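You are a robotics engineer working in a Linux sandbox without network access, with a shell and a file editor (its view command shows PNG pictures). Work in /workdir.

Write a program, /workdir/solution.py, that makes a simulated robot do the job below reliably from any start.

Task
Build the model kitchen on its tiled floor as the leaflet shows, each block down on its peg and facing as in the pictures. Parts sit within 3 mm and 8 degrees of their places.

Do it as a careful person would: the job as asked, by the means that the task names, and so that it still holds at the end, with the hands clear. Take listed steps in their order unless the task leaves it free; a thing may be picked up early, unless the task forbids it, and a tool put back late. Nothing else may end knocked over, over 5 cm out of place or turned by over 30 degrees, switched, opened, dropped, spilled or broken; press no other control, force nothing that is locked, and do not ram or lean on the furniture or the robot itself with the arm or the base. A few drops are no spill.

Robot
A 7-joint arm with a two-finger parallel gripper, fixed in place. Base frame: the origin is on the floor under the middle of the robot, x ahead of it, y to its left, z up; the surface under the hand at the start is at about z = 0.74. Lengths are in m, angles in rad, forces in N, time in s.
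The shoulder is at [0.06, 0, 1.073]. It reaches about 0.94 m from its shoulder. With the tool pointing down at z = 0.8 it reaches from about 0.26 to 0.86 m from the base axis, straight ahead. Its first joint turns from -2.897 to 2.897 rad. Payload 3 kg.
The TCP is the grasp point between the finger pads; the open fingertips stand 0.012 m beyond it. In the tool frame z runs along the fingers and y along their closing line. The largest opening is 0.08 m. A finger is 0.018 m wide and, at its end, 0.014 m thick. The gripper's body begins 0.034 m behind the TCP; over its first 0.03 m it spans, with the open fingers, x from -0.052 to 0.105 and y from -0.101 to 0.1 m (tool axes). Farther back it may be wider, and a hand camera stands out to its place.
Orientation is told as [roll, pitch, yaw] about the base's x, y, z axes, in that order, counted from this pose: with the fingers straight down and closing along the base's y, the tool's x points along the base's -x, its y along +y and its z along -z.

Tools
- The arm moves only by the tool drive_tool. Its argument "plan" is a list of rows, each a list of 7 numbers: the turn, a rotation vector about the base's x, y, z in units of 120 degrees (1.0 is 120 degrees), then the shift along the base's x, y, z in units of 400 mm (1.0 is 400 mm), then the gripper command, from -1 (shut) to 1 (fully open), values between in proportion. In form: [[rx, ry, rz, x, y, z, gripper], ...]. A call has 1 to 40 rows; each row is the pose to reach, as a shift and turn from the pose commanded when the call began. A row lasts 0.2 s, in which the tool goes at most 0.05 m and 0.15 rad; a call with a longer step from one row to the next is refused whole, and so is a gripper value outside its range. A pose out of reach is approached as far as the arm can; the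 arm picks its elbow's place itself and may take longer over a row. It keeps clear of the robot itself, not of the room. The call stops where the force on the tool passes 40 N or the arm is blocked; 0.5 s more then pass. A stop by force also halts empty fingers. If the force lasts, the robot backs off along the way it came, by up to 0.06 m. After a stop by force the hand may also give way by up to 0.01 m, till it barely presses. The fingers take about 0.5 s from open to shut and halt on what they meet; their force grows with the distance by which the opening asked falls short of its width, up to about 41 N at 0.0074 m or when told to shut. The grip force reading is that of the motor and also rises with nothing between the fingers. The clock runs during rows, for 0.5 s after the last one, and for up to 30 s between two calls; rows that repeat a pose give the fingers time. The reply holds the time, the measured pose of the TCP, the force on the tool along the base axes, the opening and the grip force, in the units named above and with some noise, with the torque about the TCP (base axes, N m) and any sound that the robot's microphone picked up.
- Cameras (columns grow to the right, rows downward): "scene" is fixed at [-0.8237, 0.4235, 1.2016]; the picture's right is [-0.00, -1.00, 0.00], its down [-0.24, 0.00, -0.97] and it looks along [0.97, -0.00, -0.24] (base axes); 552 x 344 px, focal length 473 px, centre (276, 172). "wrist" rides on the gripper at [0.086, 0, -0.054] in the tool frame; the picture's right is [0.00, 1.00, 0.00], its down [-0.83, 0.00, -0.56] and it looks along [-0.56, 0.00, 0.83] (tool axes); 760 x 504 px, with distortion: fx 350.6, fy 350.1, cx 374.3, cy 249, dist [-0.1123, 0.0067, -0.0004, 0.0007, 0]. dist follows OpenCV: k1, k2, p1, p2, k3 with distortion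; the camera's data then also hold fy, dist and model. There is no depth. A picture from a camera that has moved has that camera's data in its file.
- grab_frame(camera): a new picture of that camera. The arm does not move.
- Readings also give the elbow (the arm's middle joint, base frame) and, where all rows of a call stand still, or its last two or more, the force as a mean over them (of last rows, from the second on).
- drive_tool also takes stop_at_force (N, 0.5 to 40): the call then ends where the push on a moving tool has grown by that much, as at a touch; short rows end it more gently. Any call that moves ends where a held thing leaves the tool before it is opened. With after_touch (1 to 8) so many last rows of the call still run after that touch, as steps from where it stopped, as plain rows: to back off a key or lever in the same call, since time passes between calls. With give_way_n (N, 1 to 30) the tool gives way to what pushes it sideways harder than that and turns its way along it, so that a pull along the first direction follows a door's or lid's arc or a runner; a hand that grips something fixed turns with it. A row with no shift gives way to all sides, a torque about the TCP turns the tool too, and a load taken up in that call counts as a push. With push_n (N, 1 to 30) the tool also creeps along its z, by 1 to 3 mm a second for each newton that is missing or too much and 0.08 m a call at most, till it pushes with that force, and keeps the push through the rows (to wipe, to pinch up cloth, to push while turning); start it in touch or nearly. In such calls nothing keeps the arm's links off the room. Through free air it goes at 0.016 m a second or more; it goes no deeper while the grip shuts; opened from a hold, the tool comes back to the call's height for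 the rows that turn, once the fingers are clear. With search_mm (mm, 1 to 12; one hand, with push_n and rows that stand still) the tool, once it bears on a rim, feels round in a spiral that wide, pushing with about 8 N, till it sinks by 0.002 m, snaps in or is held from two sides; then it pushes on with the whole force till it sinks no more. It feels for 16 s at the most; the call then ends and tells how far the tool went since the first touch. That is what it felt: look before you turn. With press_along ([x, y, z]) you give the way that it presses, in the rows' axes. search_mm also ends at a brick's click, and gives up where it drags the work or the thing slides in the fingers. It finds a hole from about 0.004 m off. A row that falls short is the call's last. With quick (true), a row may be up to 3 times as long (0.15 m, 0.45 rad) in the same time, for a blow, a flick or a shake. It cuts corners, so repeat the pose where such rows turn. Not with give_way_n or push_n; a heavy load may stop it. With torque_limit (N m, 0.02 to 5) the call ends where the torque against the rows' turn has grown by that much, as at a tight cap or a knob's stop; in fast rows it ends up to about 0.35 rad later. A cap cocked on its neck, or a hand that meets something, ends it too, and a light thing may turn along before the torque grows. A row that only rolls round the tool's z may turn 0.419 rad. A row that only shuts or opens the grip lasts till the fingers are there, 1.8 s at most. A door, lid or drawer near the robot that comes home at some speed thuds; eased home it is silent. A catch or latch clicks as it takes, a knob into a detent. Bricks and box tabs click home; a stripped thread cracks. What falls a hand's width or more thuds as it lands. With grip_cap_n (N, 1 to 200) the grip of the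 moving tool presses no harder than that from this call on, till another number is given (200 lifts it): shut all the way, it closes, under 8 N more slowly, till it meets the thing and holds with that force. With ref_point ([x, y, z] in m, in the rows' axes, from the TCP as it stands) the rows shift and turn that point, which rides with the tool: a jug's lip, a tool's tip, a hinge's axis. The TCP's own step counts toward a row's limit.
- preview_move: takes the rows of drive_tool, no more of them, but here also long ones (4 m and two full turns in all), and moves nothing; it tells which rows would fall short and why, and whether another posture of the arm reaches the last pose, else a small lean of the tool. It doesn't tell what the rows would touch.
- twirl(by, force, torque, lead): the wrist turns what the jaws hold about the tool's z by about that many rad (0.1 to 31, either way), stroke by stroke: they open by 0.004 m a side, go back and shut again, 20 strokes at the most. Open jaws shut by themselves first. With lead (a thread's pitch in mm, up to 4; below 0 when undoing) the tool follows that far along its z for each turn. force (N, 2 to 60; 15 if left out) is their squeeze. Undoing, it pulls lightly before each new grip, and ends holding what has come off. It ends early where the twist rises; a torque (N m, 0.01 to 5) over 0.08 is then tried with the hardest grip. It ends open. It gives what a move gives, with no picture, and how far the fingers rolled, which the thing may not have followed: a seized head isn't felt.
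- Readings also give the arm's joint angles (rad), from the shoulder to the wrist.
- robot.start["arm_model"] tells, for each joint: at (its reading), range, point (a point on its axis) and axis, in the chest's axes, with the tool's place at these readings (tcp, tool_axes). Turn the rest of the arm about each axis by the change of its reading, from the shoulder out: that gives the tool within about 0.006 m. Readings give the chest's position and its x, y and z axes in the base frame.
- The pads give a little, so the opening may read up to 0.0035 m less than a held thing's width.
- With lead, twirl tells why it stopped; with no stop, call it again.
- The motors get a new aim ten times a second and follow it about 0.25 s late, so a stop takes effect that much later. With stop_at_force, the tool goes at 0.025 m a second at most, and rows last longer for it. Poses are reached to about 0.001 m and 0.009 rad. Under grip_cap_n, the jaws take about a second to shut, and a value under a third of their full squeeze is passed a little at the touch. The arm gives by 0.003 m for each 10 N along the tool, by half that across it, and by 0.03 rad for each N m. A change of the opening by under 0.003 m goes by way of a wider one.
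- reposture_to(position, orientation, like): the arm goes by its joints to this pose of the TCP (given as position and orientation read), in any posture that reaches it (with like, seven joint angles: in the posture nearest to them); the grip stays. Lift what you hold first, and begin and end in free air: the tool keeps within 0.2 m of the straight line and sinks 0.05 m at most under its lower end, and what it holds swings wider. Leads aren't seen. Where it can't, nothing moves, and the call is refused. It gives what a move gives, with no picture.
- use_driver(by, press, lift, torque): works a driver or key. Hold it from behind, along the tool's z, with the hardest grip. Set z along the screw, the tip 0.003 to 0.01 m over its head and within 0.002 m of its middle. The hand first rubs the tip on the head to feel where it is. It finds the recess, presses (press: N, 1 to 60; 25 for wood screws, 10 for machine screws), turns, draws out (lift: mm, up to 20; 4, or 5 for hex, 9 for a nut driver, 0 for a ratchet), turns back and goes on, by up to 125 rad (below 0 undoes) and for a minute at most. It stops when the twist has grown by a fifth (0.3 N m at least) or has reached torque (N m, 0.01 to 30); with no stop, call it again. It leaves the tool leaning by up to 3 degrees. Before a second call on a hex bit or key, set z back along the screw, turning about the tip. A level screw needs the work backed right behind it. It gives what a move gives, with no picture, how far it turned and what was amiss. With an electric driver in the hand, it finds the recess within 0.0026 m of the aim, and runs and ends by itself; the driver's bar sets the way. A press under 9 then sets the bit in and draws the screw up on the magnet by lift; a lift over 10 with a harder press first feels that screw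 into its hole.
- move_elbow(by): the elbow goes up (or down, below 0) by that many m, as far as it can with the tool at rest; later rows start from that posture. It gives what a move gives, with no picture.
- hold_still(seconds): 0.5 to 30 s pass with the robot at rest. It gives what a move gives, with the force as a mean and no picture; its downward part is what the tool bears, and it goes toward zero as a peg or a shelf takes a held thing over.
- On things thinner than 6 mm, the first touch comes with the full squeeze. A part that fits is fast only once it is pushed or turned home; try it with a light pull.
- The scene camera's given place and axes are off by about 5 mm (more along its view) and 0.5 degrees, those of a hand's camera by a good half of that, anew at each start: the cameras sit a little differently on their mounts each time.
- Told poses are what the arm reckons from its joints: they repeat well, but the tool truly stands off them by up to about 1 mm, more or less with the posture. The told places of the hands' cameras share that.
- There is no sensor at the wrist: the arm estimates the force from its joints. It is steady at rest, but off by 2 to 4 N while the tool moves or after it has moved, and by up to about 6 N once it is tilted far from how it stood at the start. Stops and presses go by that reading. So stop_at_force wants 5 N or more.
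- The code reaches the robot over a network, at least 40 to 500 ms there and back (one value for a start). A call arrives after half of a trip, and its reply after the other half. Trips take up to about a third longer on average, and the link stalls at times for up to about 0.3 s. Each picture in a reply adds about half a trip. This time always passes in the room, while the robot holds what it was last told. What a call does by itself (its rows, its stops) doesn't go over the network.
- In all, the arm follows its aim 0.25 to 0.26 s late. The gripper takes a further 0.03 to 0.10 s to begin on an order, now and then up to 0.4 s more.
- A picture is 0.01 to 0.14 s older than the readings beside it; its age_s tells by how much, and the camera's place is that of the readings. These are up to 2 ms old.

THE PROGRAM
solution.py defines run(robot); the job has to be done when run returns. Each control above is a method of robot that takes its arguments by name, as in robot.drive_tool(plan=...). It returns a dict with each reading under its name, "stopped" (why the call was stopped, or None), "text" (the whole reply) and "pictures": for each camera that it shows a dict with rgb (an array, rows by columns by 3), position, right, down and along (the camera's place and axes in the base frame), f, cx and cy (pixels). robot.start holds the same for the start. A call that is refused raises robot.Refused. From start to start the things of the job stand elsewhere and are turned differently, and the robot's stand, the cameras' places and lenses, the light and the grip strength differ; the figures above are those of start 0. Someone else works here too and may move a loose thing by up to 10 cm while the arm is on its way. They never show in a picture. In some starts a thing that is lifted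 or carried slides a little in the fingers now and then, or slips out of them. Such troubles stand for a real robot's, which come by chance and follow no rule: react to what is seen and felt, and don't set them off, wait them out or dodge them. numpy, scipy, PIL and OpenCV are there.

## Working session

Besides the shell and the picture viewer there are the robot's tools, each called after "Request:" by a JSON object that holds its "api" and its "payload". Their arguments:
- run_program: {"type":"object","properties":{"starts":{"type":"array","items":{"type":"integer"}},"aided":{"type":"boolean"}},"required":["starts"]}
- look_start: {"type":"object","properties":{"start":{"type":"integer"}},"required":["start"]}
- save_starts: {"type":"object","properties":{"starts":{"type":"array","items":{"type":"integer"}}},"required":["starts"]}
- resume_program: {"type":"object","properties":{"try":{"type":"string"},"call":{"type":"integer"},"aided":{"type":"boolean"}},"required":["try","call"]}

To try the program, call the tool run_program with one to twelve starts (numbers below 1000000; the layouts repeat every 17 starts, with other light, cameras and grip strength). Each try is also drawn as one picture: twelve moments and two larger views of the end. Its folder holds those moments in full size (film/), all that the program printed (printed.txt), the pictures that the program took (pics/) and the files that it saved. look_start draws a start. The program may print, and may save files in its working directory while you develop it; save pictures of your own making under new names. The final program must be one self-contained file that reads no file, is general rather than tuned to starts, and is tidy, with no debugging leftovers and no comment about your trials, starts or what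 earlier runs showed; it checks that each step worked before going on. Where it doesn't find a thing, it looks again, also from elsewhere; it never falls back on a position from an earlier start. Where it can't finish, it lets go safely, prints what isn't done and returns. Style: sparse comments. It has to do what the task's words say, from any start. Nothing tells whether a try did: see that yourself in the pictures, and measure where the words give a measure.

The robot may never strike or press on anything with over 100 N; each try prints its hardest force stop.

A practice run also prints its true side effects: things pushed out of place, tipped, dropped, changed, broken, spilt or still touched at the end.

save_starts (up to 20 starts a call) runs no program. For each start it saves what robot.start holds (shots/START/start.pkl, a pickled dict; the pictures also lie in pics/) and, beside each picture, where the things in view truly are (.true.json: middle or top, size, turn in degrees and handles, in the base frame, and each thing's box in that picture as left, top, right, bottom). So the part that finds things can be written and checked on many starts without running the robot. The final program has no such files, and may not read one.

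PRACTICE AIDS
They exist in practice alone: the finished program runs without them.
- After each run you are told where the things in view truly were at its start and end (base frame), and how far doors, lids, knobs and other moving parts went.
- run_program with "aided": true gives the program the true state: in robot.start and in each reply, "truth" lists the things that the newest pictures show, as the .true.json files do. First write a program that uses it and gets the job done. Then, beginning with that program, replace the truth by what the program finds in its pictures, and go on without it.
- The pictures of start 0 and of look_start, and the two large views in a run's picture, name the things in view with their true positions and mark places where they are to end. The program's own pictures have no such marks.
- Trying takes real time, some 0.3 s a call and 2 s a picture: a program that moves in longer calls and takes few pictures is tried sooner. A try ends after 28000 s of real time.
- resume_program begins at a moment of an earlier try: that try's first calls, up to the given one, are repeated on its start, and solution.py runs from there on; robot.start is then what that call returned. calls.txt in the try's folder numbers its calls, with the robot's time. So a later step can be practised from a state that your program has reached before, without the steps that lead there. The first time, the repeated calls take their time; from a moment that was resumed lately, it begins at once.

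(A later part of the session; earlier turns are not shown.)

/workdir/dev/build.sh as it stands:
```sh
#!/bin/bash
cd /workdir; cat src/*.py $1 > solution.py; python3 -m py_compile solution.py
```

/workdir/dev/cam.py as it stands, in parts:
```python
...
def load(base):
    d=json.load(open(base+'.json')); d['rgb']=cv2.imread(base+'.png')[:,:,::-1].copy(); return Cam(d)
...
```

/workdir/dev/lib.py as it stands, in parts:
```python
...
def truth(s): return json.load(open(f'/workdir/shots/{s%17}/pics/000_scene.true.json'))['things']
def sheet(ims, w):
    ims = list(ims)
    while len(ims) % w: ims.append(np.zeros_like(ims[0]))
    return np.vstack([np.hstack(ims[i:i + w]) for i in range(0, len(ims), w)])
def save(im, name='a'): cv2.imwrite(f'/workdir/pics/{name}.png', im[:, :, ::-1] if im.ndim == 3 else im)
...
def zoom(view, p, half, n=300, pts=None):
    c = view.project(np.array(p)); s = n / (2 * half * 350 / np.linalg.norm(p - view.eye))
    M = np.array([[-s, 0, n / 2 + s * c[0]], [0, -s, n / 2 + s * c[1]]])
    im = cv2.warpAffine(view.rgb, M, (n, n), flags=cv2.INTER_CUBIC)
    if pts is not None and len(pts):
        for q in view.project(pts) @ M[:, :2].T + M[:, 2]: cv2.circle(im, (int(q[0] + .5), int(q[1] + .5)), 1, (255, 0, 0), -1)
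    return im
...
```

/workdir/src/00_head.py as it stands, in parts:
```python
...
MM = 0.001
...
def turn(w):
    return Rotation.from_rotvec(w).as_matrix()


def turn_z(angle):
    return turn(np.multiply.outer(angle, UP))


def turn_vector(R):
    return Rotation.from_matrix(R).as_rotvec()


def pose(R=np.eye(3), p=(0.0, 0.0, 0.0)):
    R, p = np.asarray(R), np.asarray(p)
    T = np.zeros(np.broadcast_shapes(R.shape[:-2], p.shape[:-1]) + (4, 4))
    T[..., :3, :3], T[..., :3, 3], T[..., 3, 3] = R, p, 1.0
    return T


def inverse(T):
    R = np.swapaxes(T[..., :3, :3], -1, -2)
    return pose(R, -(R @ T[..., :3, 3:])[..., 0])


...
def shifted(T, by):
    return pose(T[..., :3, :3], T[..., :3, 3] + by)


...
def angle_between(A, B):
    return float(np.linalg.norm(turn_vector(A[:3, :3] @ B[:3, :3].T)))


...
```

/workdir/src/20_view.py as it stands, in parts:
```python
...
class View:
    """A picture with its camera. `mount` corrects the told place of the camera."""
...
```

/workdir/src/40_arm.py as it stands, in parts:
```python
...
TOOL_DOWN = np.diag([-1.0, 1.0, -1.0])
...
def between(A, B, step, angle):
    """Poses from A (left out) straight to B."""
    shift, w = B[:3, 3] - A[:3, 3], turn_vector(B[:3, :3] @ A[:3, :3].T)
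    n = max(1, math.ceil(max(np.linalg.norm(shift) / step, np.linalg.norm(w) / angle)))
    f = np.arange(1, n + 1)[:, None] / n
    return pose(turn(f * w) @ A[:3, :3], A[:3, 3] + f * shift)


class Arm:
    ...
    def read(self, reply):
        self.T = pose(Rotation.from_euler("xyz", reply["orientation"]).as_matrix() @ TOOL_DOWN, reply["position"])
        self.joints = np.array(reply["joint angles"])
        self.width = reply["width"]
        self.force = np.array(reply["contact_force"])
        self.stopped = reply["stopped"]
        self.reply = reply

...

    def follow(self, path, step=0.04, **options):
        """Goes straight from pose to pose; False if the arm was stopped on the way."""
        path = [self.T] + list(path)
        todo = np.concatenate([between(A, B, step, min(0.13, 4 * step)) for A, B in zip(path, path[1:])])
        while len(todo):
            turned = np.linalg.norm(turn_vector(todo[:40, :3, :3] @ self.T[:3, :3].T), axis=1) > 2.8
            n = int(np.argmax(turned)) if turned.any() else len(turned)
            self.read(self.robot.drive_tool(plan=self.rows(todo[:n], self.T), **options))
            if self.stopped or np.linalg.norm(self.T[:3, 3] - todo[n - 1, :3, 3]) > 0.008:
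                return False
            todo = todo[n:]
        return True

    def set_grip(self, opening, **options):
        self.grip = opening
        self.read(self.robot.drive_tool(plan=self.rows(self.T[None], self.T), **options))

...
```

View /workdir/pics/a.png

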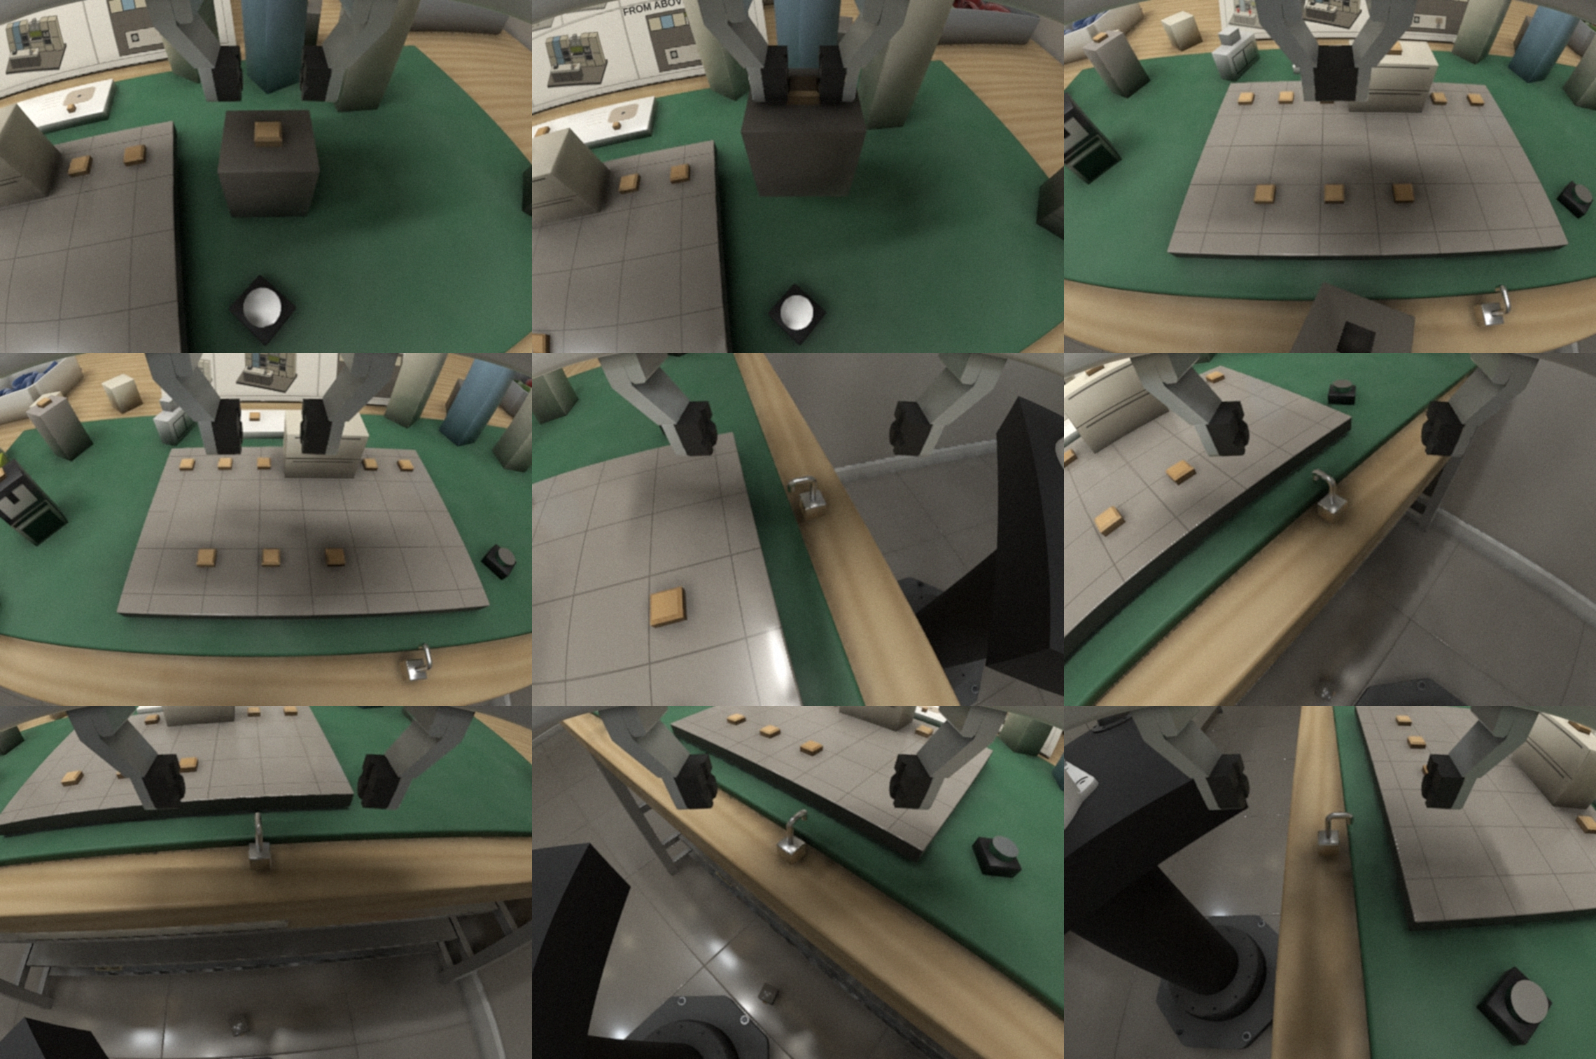

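View /workdir/runs/007_start12/film.png

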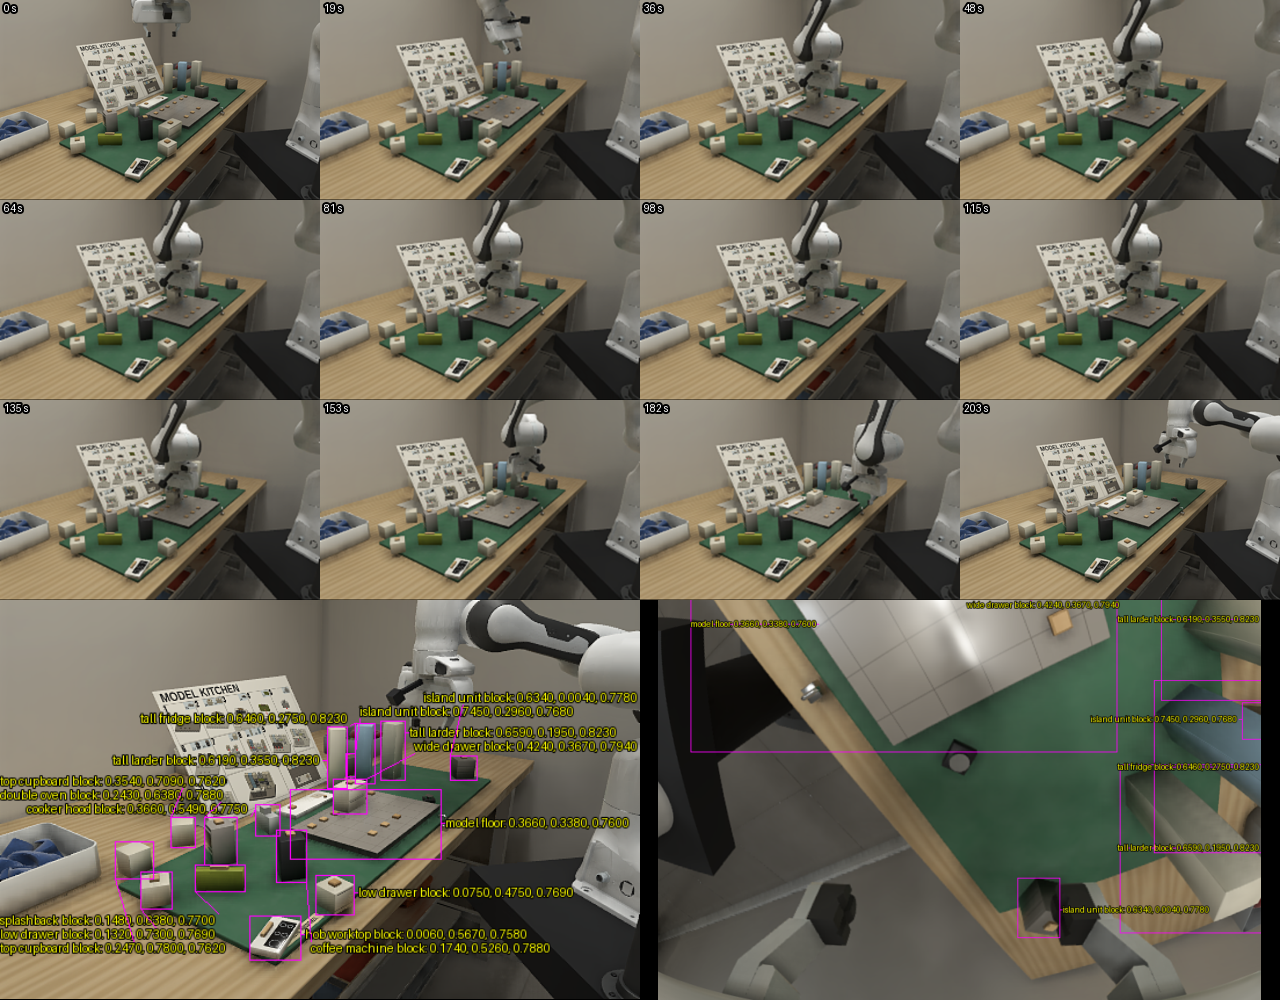

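```bash
cd /workdir; cat > /tmp/a.py <<'E'
import sys; sys.path.insert(0,'dev')
from lib import *
L=pickle.load(open('runs/007_start0/log.pkl','rb'))
for e in L:
    if e[0]=='T': print(e[1],e[2],e[3][:3,3]*1000)
    elif e[0].startswith('touch'): print(e[0],e[2])
F=[e for e in L if e[0]=='fingers']
print([e[3] for e in F])
save(sheet([cv2.resize(e[1]['rgb'][::-1,::-1],(532,353)) for e in F],3))
LF=[e for e in L if e[0].startswith('leaf')]
save(sheet([e[1]['rgb'][::-1,::-1] for e in LF[::6]],2),'b')
print([e for e in L if e[0].startswith('touch')][0][1])
E
python3 /tmp/a.py
```

```text
touch 0 0 stopped in row 8: the force on the tool changed by as much as was asked; the commanded pose now lies on the row's line, as far along as the tool got
0 0 [ 0.2121  9.6874 12.5   ]
touch -0.6 0 None
-0.6 0 [-0.2121 20.5768 21.9   ]
touch -0.8 0 None
-0.8 0 [ -0.      22.2032 129.4   ]
touch -1.0 0 None
-1.0 0 [  0.4243  23.6174 133.2   ]
touch -1.15 0 None
-1.15 0 [  1.9092  25.3851 134.4   ]
touch -1.3 0 None
-1.3 0 [  1.5556  26.4458 134.8   ]
touch 0.3 0 stopped in row 8: the force on the tool changed by as much as was asked; the commanded pose now lies on the row's line, as far along as the tool got
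0.3 0 [-0.2121 10.9602 14.6   ]
touch 0.5 0 stopped in row 8: the force on the tool changed by as much as was asked; the commanded pose now lies on the row's line, as far along as the tool got
0.5 0 [ 0.2828 10.0409 15.2   ]
touch 0.7 0 stopped in row 8: the force on the tool changed by as much as was asked; the commanded pose now lies on the row's line, as far along as the tool got
0.7 0 [ 0.5657 10.6066 15.2   ]
touch 0.85 0 stopped in row 7: the force on the tool changed by as much as was asked; the commanded pose now lies on the row's line, as far along as the tool got
0.85 0 [ 0.2828  9.7581 14.8   ]
touch 0 0.5 stopped in row 8: the force on the tool changed by as much as was asked; the commanded pose now lies on the row's line, as far along as the tool got
0 0.5 [-0.2828  9.4752 17.1   ]
touch 0 -0.5 stopped in row 9: the force on the tool changed by as much as was asked; the commanded pose now lies on the row's line, as far along as the tool got
0 -0.5 [-0.2828  9.051  17.1   ]
touch 0 0.8 stopped in row 7: the force on the tool changed by as much as was asked; the commanded pose now lies on the row's line, as far along as the tool got
0 0.8 [-0.5657 10.3238 42.5   ]
touch 0 -0.8 stopped in row 8: the force on the tool changed by as much as was asked; the commanded pose now lies on the row's line, as far along as the tool got
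0 -0.8 [-0.2828  9.6167 42.3   ]
[0.08, 0.0499, 0.04, 0.024, 0.0141, 0.0]
t: 26.9
position: [0.444, 0.3447, 0.7775]
orientation: [-0.002, 0.002, 0.783]
contact_force: [0.5, -0.1, -0.5]
ft_torque: [-0.08, 0.03, 0.06]
width: 0.0
grip_force: 31.1
joint angles: [0.705, 0.475, 0.023, 2.313, -0.033, 0.354, -0.026]
elbow: [0.2251, 0.1431, 1.3159]
joints allow a turn about the tool's z of: [2.793, -4.363]
chest position: [-0.0, 0.0, 1.0732]
chest axes: [[1.0, 0.0, 0.0], [0.0, 1.0, 0.0], [0.0, 0.0, 1.0]]
stopped in row 8: the force on the tool changed by as much as was asked; the commanded pose now lies on the row's line, as far along as the tool got
```

View /workdir/pics/a.png

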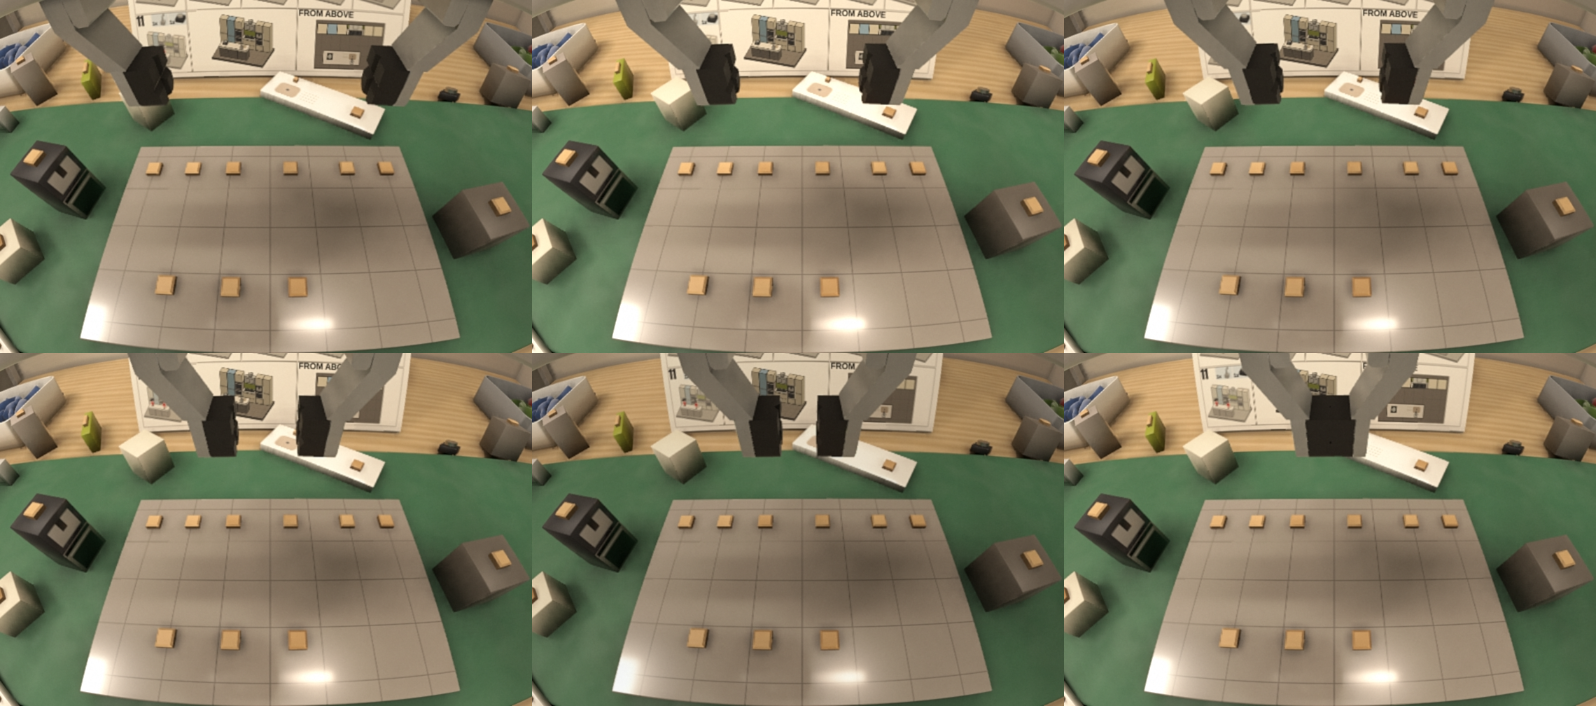

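View /workdir/pics/b.png

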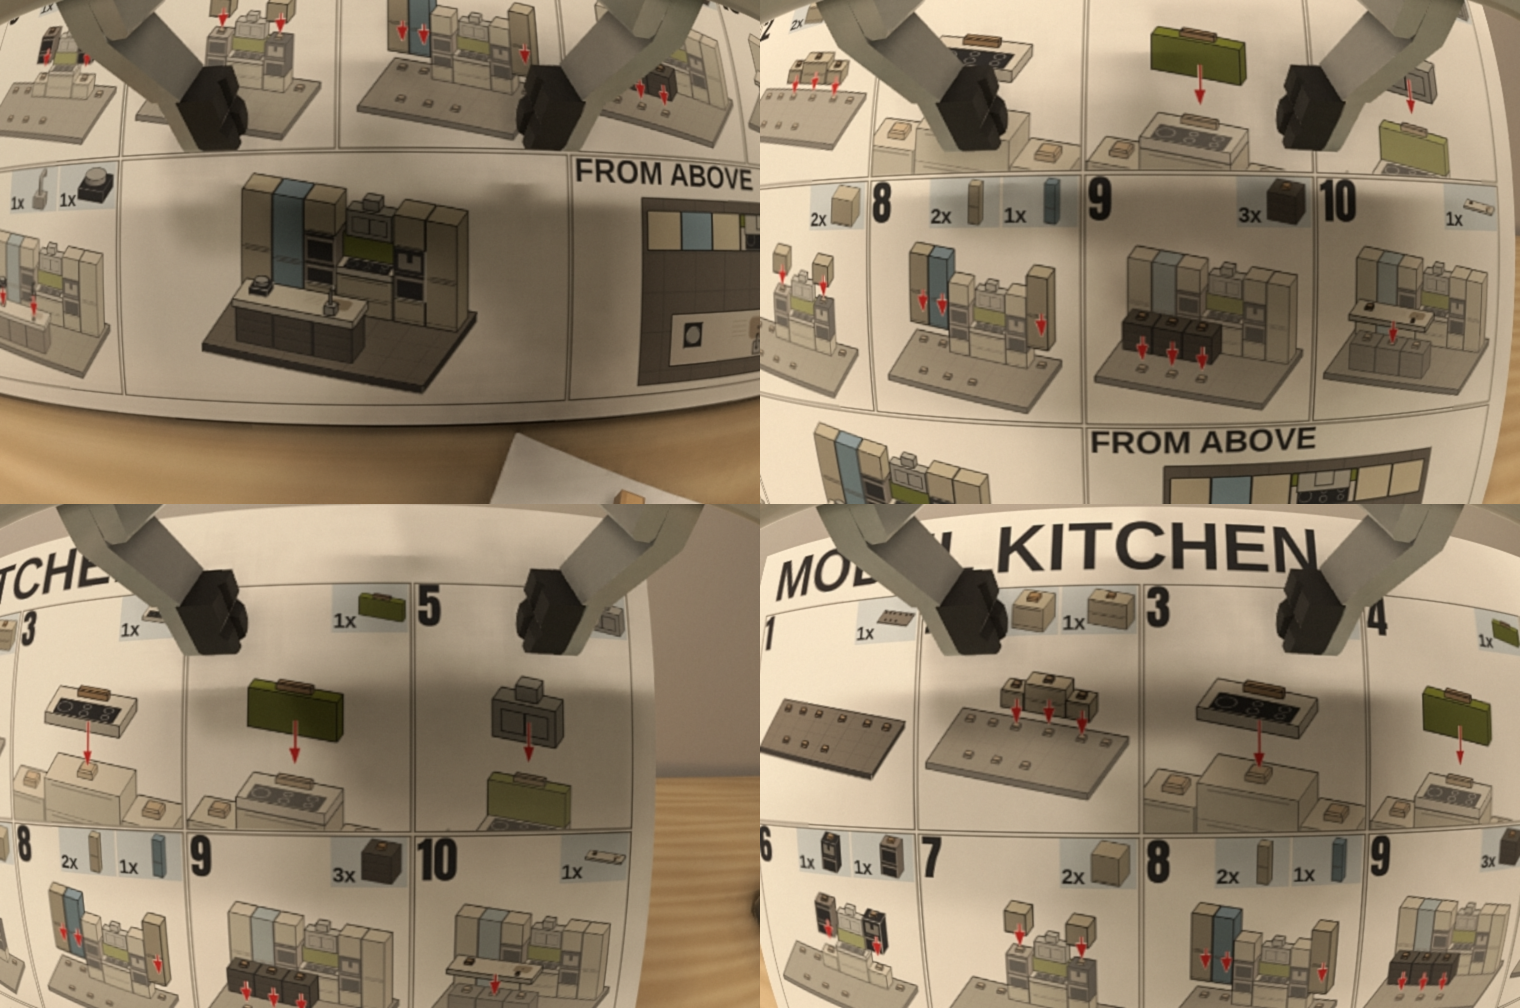

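```bash
cd /workdir; cat > /tmp/a.py <<'E'
import sys; sys.path.insert(0,'dev')
from lib import *
L=pickle.load(open('runs/007_start0/log.pkl','rb'))
LF=[e[1]['rgb'][::-1,::-1].copy() for e in L if e[0].startswith('leaf')]
def stack(ims,box,s=4):
    x0,y0,x1,y1=box
    up=[cv2.resize(i,None,fx=s,fy=s,interpolation=cv2.INTER_CUBIC).astype(np.float32) for i in ims]
    ref=up[0][y0*s:y1*s,x0*s:x1*s]; acc=[ref]
    sh=np.array([x0*s,y0*s],float)
    for u in up[1:]:
        r=cv2.matchTemplate(u.mean(2),ref.mean(2),cv2.TM_CCOEFF_NORMED); y,x=np.unravel_index(r.argmax(),r.shape)
        W=np.array([[1,0,x],[0,1,y]],np.float32)
        _,W=cv2.findTransformECC(ref.mean(2),u.mean(2),W,cv2.MOTION_AFFINE,(3,50,1e-5))
        acc.append(cv2.warpAffine(u,W,ref.shape[1::-1],flags=cv2.INTER_LINEAR|cv2.WARP_INVERSE_MAP))
    a=np.mean(acc,0); return np.clip(255*(a/np.percentile(a,99))**.7,0,255).astype(np.uint8)
save(stack(LF[:6],(195,160,485,400),5))
E
python3 /tmp/a.py; cat > /tmp/b.py <<'E'
import sys; sys.path.insert(0,'dev')
from lib import *
ims=[]
for s in (3,8):
    L=pickle.load(open(f'runs/007_start{s}/log.pkl','rb'))
    TR=truth(s)
    for e in L:
        if e[0]=='cal': continue
        t=[t for t in TR if t['name']==e[0] and t['tilt']==90][0]
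        v=View(e[1]); im=zoom(v,np.array(t['centre']),.055,230); im=(255*(im/255.)**.7).astype(np.uint8)
        cv2.putText(im,e[0][:8]+str(s),(2,12),0,.4,(255,0,0)); ims.append(im)
save(sheet(ims,7),'b'); print(len(ims))
E
python3 /tmp/b.py
```

```text
26
```

View /workdir/pics/a.png

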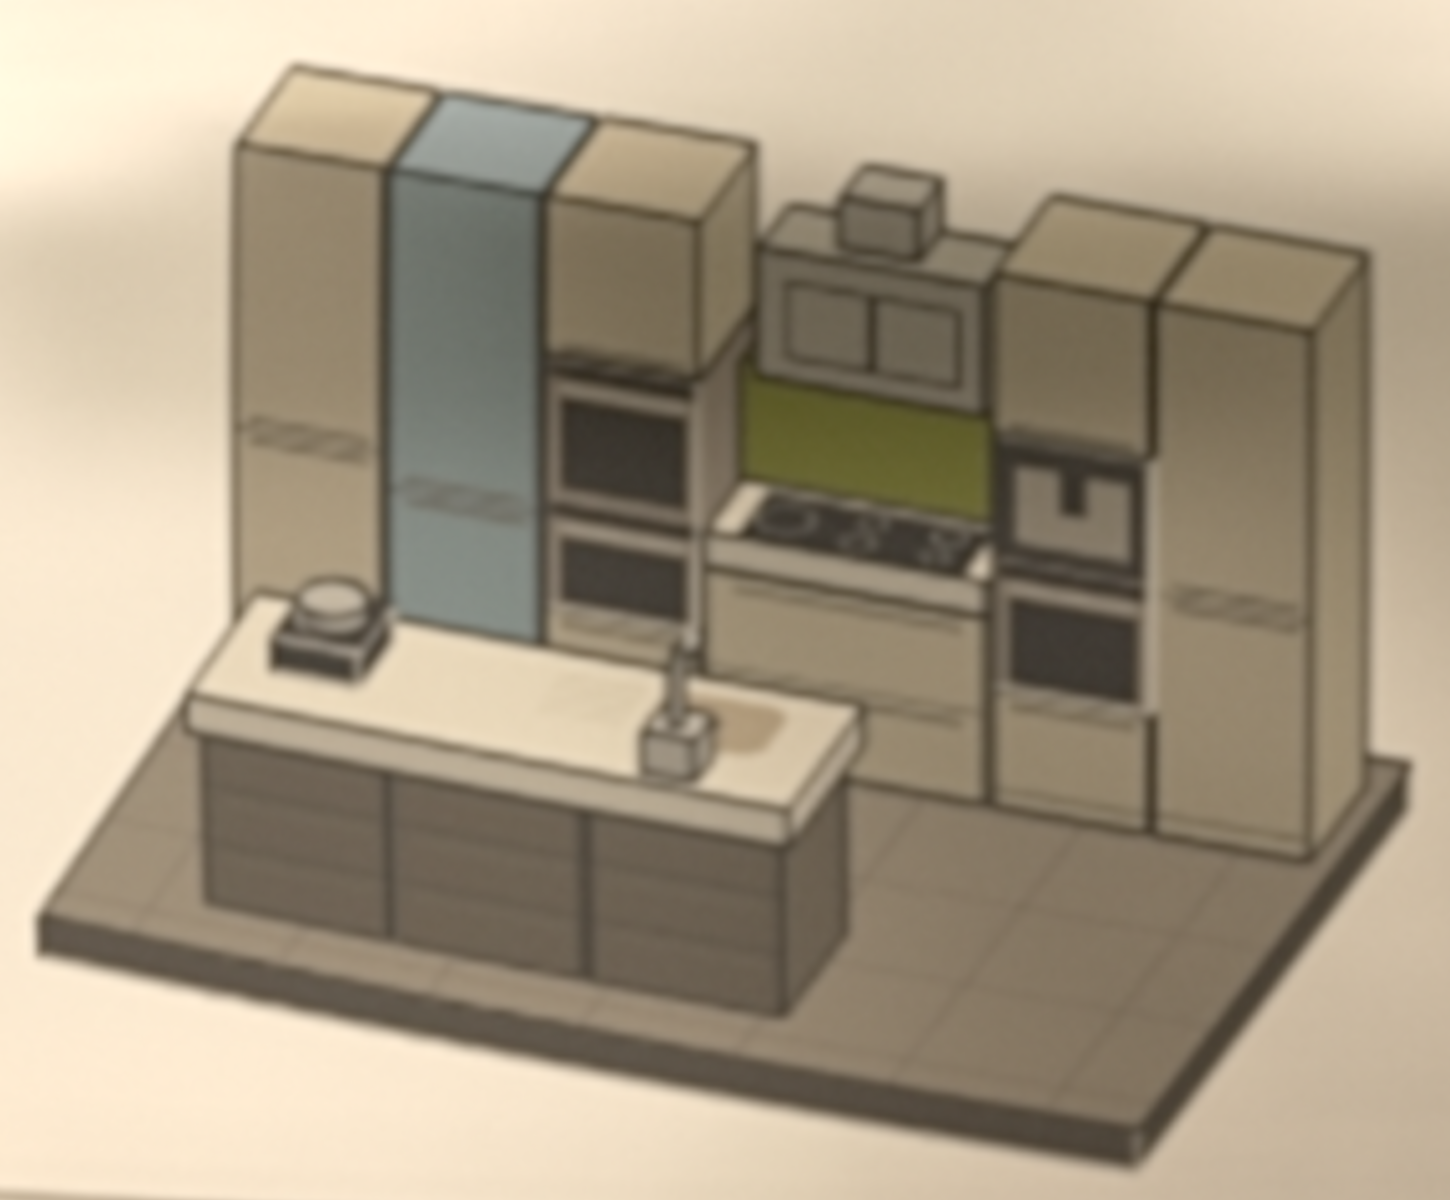

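View /workdir/pics/b.png

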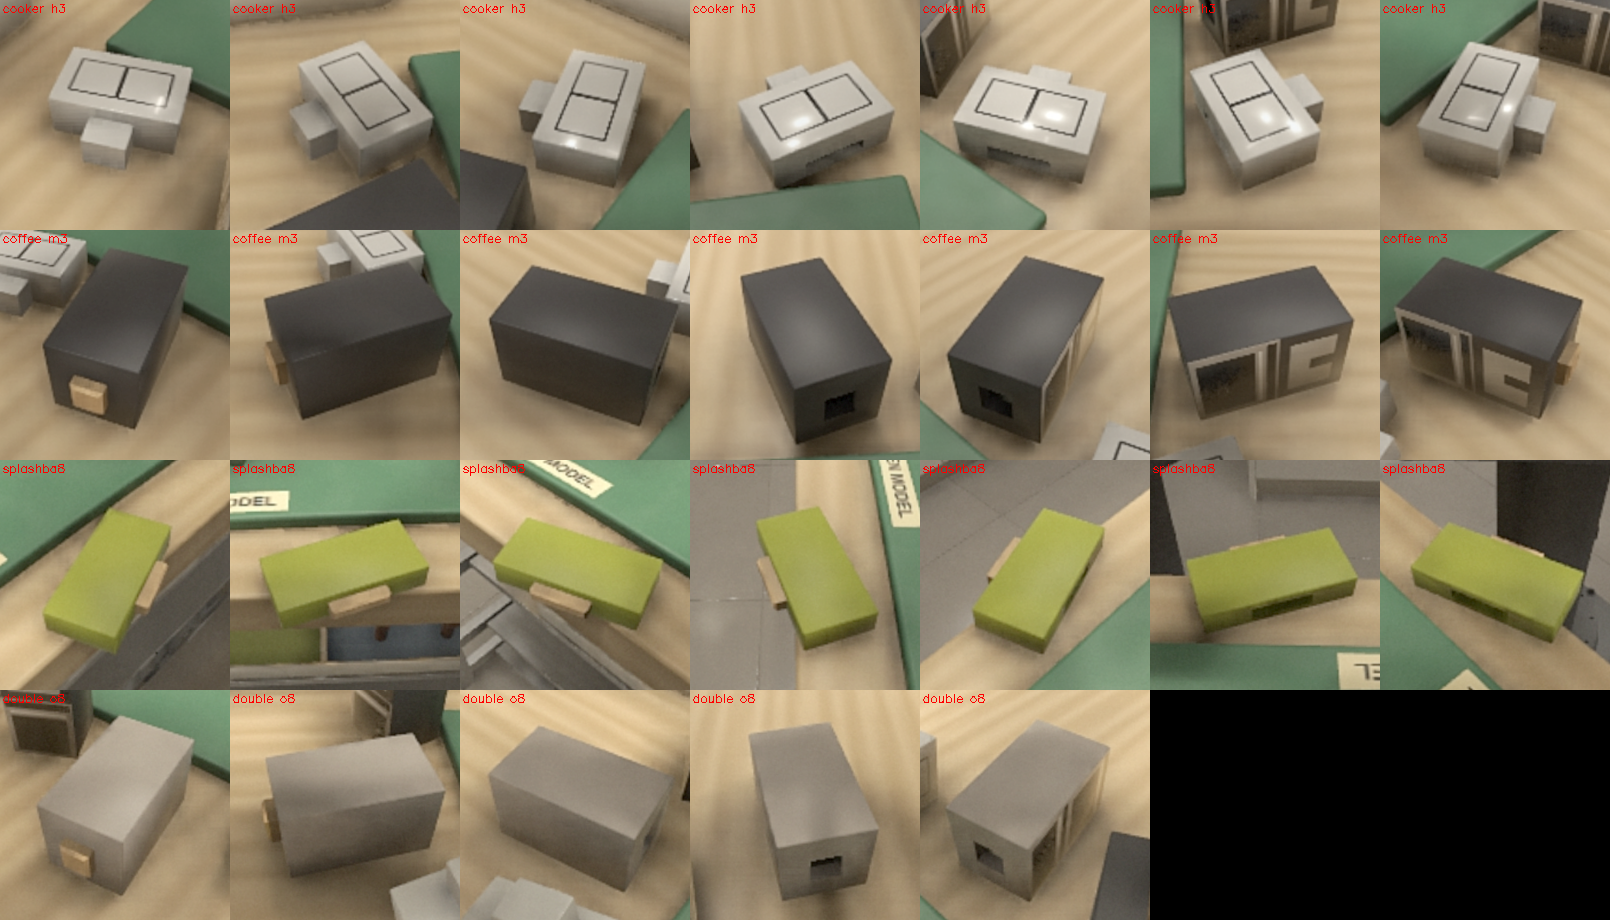

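```bash
cd /workdir
python3 - <<'E'
import re
s=open('/workdir/src/40_arm.py').read()
a=s.index('    def follow'); b=s.index('    def set_grip')
s=s[:a]+'''    def follow(self, path, step=0.04, **options):
        """Goes straight from pose to pose; False if the arm was stopped on the way or fell short."""
        path = [self.T] + list(path)
        todo = np.concatenate([between(A, B, step, min(0.12, 4 * step)) for A, B in zip(path, path[1:])])
        while len(todo):
            turned = np.linalg.norm(turn_vector(todo[:40, :3, :3] @ self.T[:3, :3].T), axis=1) > 2.8
            n = int(np.argmax(turned)) if turned.any() else len(turned)
            self.read(self.robot.drive_tool(plan=self.rows(todo[:n], self.T), **options))
            short = np.linalg.norm(self.T[:3, 3] - todo[n - 1, :3, 3]) > 0.008 or angle_between(self.T, todo[n - 1]) > 0.028
            if self.stopped or short:
                return False
            todo = todo[n:]
        return True

'''+s[b:]
open('/workdir/src/40_arm.py','w').write(s)
E
cat > dev/e6.py <<'E'


import pickle
def run(robot):
    log = []
    try: work(robot, log)
    finally: pickle.dump(log, open('log.pkl', 'wb'))
def work(robot, log):
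    A = Arm(robot); TR = robot.start['truth']
    f = TR[0]; PL = pose(turn_z(math.radians(f['yaw'])), (*f['centre'][:2], .765))
    def down(yaw=0., tilt=0., roll=0.): return turn_z(yaw) @ turn([0, tilt, 0]) @ turn([roll, 0, 0]) @ TOOL_DOWN
    def rel(p, *a): return PL @ pose(down(*a), p)
    def snap(tag, cam='wrist'):
        r = robot.grab_frame(camera=cam); log.append((tag, r['pictures'][cam], A.T.copy(), A.width, r['truth'])); return r
    def note(tag): log.append((tag, A.reply['text'], A.stopped, (inverse(PL) @ A.T)[:3, 3]))
    def high(T, z=.96): return pose(T[:3, :3], (*T[:2, 3], max(z, T[2, 3])))
    def goto(T, z=.96): A.follow([high(A.T, z), high(T, z), T])
    def thing(name, k=0):
        t = [t for t in TR if t['name'].startswith(name)][k]
        return pose(turn_z(math.radians(t['yaw'])), (*t['centre'][:2], t['foot_top_z'][0]))
    H = math.pi / 2
    def calib():
        for p, y in (((.06, 0, .19), 2 * H), ((0, -.06, .19), H), ((-.06, 0, .19), 0)):
            goto(rel(p, y)); snap('cal')
        goto(rel((0, -.02, .24), H, .55)); snap('cal')
    who = (round(f['centre'][0], 3), round(f['centre'][1], 3))
    if who == (.437, .338):
        for rows in ([[0, 0, 0, .3, 0, 0, 1], [0, 0, 0, 1.5, 0, 0, 1], [0, 0, 0, 0, 0, 0, 1]], [[0, 0, 0, .1, 0, 0, 1]], [[0, 0, 1.2, 0, 0, 0, 1], [0, 0, 2.4, 0, 0, 0, 1], [0, 0, 3.6, 0, 0, 0, 1]]):
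            r = robot.preview_move(plan=rows); log.append(('preview', {k: v for k, v in r.items() if k != 'truth'}))
        A.follow([pose(down(a), (.06 + .5 * math.cos(a), .5 * math.sin(a), 1.1)) for a in (.75, 1.2, 1.6, 2., 2.4)])
        for y in (2.4, H, 0.8, H, 2.4, 2 * H, 3.9, 3 * H):
            A.follow([pose(down(y), (-.50, .4235, 1.03))]); snap('hand', 'scene')
            if y in (H, 2 * H, 3 * H):
                A.follow([pose(down(y), (-.50, .4235, 1.14))]); snap('hand', 'scene')
    else:
        calib()
        P = thing('wide'); G = pose(down(0), (0, 0, .038))
        goto(shifted(P @ G, (0, 0, .05))); A.follow([P @ G]); A.set_grip(0); note('grip')
        A.follow([shifted(A.T, (0, 0, .05))])
        goto(rel((.0205, .062, .038 + .03), 0)); snap('hover')
        for dx, dy in [(0, 0)] + [(d, 0) for d in (1, -1, 2, -2, 3, -3)] + [(0, d) for d in (1, -1, 2, -2, 3, -3)]:
            T = rel((.0205 + dx * MM, .062 + dy * MM, .038 + .010), 0)
            A.follow([T]); A.follow([T]); a = inverse(PL) @ A.T
            A.follow([shifted(T, (0, 0, -.014))], .002, stop_at_force=8); b = inverse(PL) @ A.T
            log.append(('ins', dx, dy, a[:3, 3], b[:3, 3], A.force, A.stopped)); A.follow([shifted(A.T, (0, 0, .012))])
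        A.follow([rel((.0205, .062, .038 + .03), 0)]); snap('hover')
        A.follow([rel((.0235, .064, .038 + .008), 0)])
        A.read(robot.drive_tool(plan=A.rows(np.array([A.T] * 3), A.T), push_n=10, search_mm=6)); note('search'); snap('seated')
        A.set_grip(.055); note('open'); A.follow([shifted(A.T, (0, 0, .06))]); snap('released')
        P = thing('island', 1); A.set_grip(.026); G = pose(down(-H), (0, 0, .051 + .0123))
        goto(shifted(P @ G, (0, 0, .02)))
        for cap in (8, 15, 25, 200):
            A.follow([shifted(P @ G, (0, 0, -.004))], .003, stop_at_force=5); note('peg touch')
            A.set_grip(0, grip_cap_n=cap); note(f'grip {cap}'); snap('held0'); low = A.T
            A.follow([shifted(A.T, (0, 0, .008))], .004); note('lift'); snap('held1')
            A.follow([shifted(A.T, (.01 * (-1) ** k, 0, 0)) for k in range(6)] + [A.T], .01); A.read(robot.hold_still(seconds=6)); note('hold'); snap('held2')
            A.follow([shifted(low, (0, 0, -.002))], .003, stop_at_force=5); note('down'); A.set_grip(.026); A.follow([shifted(P @ G, (0, 0, .01))])
        A.set_grip(.08)
        for name, p in (('scale', (.185, -.0475, -.015)), ('top', (-.04, .159, -.015)), ('top', (.04, .159, -.015))):
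            for yaw in (-.7, 0, .8, 1.6, 2.4, 3.2, 3.9) if name != 'top' else (2.4, 1.6, .8):
                tilt = -.3 if name == 'scale' and yaw > 2 else 0
                goto(rel(np.array(p) + turn_z(yaw) @ [.0, 0, .09 if name == 'scale' else .12], yaw), .0 if log[-1][0] == name else .95); snap(name)
E
dev/build.sh dev/e6.py; python3 - <<'E'
import pickle
s=pickle.load(open('/workdir/shots/0/start.pkl','rb'))
print(s['arm_model'])
E
```

```text
{'at': [0.7292, -0.24784, 0.01361, 2.50821, 0.00419, 0.88069, 0.7395], 'range': [[-2.86234, 2.86234], [-1.72788, 1.72788], [-2.86234, 2.86234], [0.10472, 3.03687], [-2.86234, 2.86234], [-0.57596, 3.12414], [-3.64774, 2.07694]], 'point': [[0.06, 0.0, 0.0], [0.06, 0.0, 0.0], [0.0022, -0.0517, 0.3063], [0.0611, 0.0025, 0.3266], [0.3185, 0.2378, 0.146], [0.3185, 0.2378, 0.146], [0.3835, 0.2972, 0.039]], 'axis': [[0.0, 0.0, 1.0], [-0.6663, 0.7457, 0.0], [-0.183, -0.1635, 0.9694], [-0.6761, 0.7368, -0.0033], [0.5699, 0.5201, -0.6361], [-0.6741, 0.7386, -0.0001], [0.0005, 0.0003, -1.0]], 'slides': [False, False, False, False, False, False, False], 'tcp': [0.3835, 0.2972, -0.061], 'tool_axes': [[-1.0, -0.0003, -0.0004], [-0.0003, 1.0, 0.0003], [0.0005, 0.0003, -1.0]]}
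```

Request:
{"api": "run_program", "payload": {"starts": [0,12], "aided": true}}

```text
start 0: the program crashed; ended at 2 s after 3 calls; force stops 0; side effects: none; picture: runs/008_start0/film.png
truly, at the start (base frame, m): model floor middle [0.437, 0.338, 0.76], turned -45.0 degrees; wide drawer block middle [0.128, 0.647, 0.779], turned 165.0 degrees; hob worktop block middle [0.169, 0.429, 0.757], turned -75.0 degrees; splashback block middle [0.413, 0.72, 0.76], turned -111.0 degrees; cooker hood block middle [0.257, 0.742, 0.775], turned -52.0 degrees; low drawer block middle [0.346, 0.228, 0.765], turned -149.0 degrees; double oven block middle [0.334, 0.784, 0.778], turned 89.0 degrees; top cupboard block middle [0.194, 0.725, 0.772], turned -27.0 degrees; tall larder block middle [0.639, 0.094, 0.823], turned -76.0 degrees; low drawer block middle [0.24, 0.489, 0.769], turned -178.0 degrees; coffee machine block middle [0.319, 0.506, 0.788], turned 33.0 degrees; top cupboard block middle [0.442, 0.561, 0.772], turned -171.0 degrees; tall larder block middle [0.713, 0.059, 0.823], turned 73.0 degrees; tall fridge block middle [0.626, -0.019, 0.823], turned -149.0 degrees; island unit block middle [0.762, -0.005, 0.774], turned -45.0 degrees; island unit block middle [0.866, 0.232, 0.773], turned 122.0 degrees
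truly, at the end (base frame, m): model floor middle [0.437, 0.338, 0.76], turned -45.0 degrees; wide drawer block middle [0.128, 0.647, 0.779], turned 165.0 degrees; hob worktop block middle [0.169, 0.429, 0.757], turned -75.0 degrees; splashback block middle [0.413, 0.72, 0.76], turned -111.0 degrees; cooker hood block middle [0.257, 0.742, 0.775], turned -52.0 degrees; low drawer block middle [0.346, 0.228, 0.765], turned -149.0 degrees; double oven block middle [0.334, 0.784, 0.778], turned 89.0 degrees; top cupboard block middle [0.194, 0.725, 0.772], turned -27.0 degrees; tall larder block middle [0.639, 0.094, 0.823], turned -76.0 degrees; low drawer block middle [0.24, 0.489, 0.769], turned -178.0 degrees; coffee machine block middle [0.319, 0.506, 0.788], turned 33.0 degrees; top cupboard block middle [0.442, 0.561, 0.772], turned -171.0 degrees; tall larder block middle [0.713, 0.059, 0.823], turned 73.0 degrees; tall fridge block middle [0.626, -0.019, 0.823], turned -149.0 degrees; island unit block middle [0.762, -0.005, 0.774], turned -45.0 degrees; island unit block middle [0.866, 0.232, 0.773], turned 122.0 degrees
Traceback (most recent call last):
  File "solution.py", line 378, in run
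    try: work(robot, log)
         ~~~~^^^^^^^^^^^^
  File "solution.py", line 401, in work
    r = robot.preview_move(plan=rows); log.append(('preview', {k: v for k, v in r.items() if k != 'truth'}))
Refused: 3.6 is not a number from -3.33333 to 3.33333

start 12: the program ran to its end; ended at 269 s after 147 calls; force stops 0; side effects: none; picture: runs/008_start12/film.png
truly, at the start (base frame, m): model floor middle [0.366, 0.338, 0.76], turned -45.0 degrees; wide drawer block middle [0.158, 0.448, 0.779], turned -50.0 degrees; hob worktop block middle [0.006, 0.567, 0.758], turned -30.0 degrees; splashback block middle [0.148, 0.638, 0.77], turned -101.0 degrees; cooker hood block middle [0.366, 0.549, 0.775], turned 24.0 degrees; low drawer block middle [0.132, 0.73, 0.769], turned 97.0 degrees; double oven block middle [0.243, 0.638, 0.788], turned -161.0 degrees; top cupboard block middle [0.354, 0.709, 0.762], turned -178.0 degrees; tall larder block middle [0.619, 0.355, 0.823], turned 87.0 degrees; low drawer block middle [0.075, 0.475, 0.769], turned -56.0 degrees; coffee machine block middle [0.174, 0.526, 0.788], turned 5.0 degrees; top cupboard block middle [0.247, 0.78, 0.762], turned 41.0 degrees; tall larder block middle [0.659, 0.195, 0.823], turned 39.0 degrees; tall fridge block middle [0.646, 0.275, 0.823], turned 65.0 degrees; island unit block middle [0.745, 0.296, 0.768], turned 21.0 degrees; island unit block middle [0.53, 0.209, 0.778], turned 122.0 degrees
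truly, at the end (base frame, m): model floor middle [0.366, 0.338, 0.76], turned -45.0 degrees; wide drawer block middle [0.425, 0.367, 0.794], turned -45.0 degrees; hob worktop block middle [0.006, 0.567, 0.758], turned -30.0 degrees; splashback block middle [0.148, 0.638, 0.77], turned -101.0 degrees; cooker hood block middle [0.366, 0.549, 0.775], turned 24.0 degrees; low drawer block middle [0.132, 0.73, 0.769], turned 97.0 degrees; double oven block middle [0.243, 0.638, 0.788], turned -161.0 degrees; top cupboard block middle [0.354, 0.709, 0.762], turned -178.0 degrees; tall larder block middle [0.619, 0.355, 0.823], turned 87.0 degrees; low drawer block middle [0.075, 0.475, 0.769], turned -56.0 degrees; coffee machine block middle [0.174, 0.526, 0.788], turned 5.0 degrees; top cupboard block middle [0.247, 0.78, 0.762], turned 41.0 degrees; tall larder block middle [0.659, 0.195, 0.823], turned 39.0 degrees; tall fridge block middle [0.646, 0.275, 0.823], turned 65.0 degrees; island unit block middle [0.745, 0.296, 0.768], turned 21.0 degrees; island unit block middle [0.532, 0.208, 0.778], turned 122.0 degrees
```

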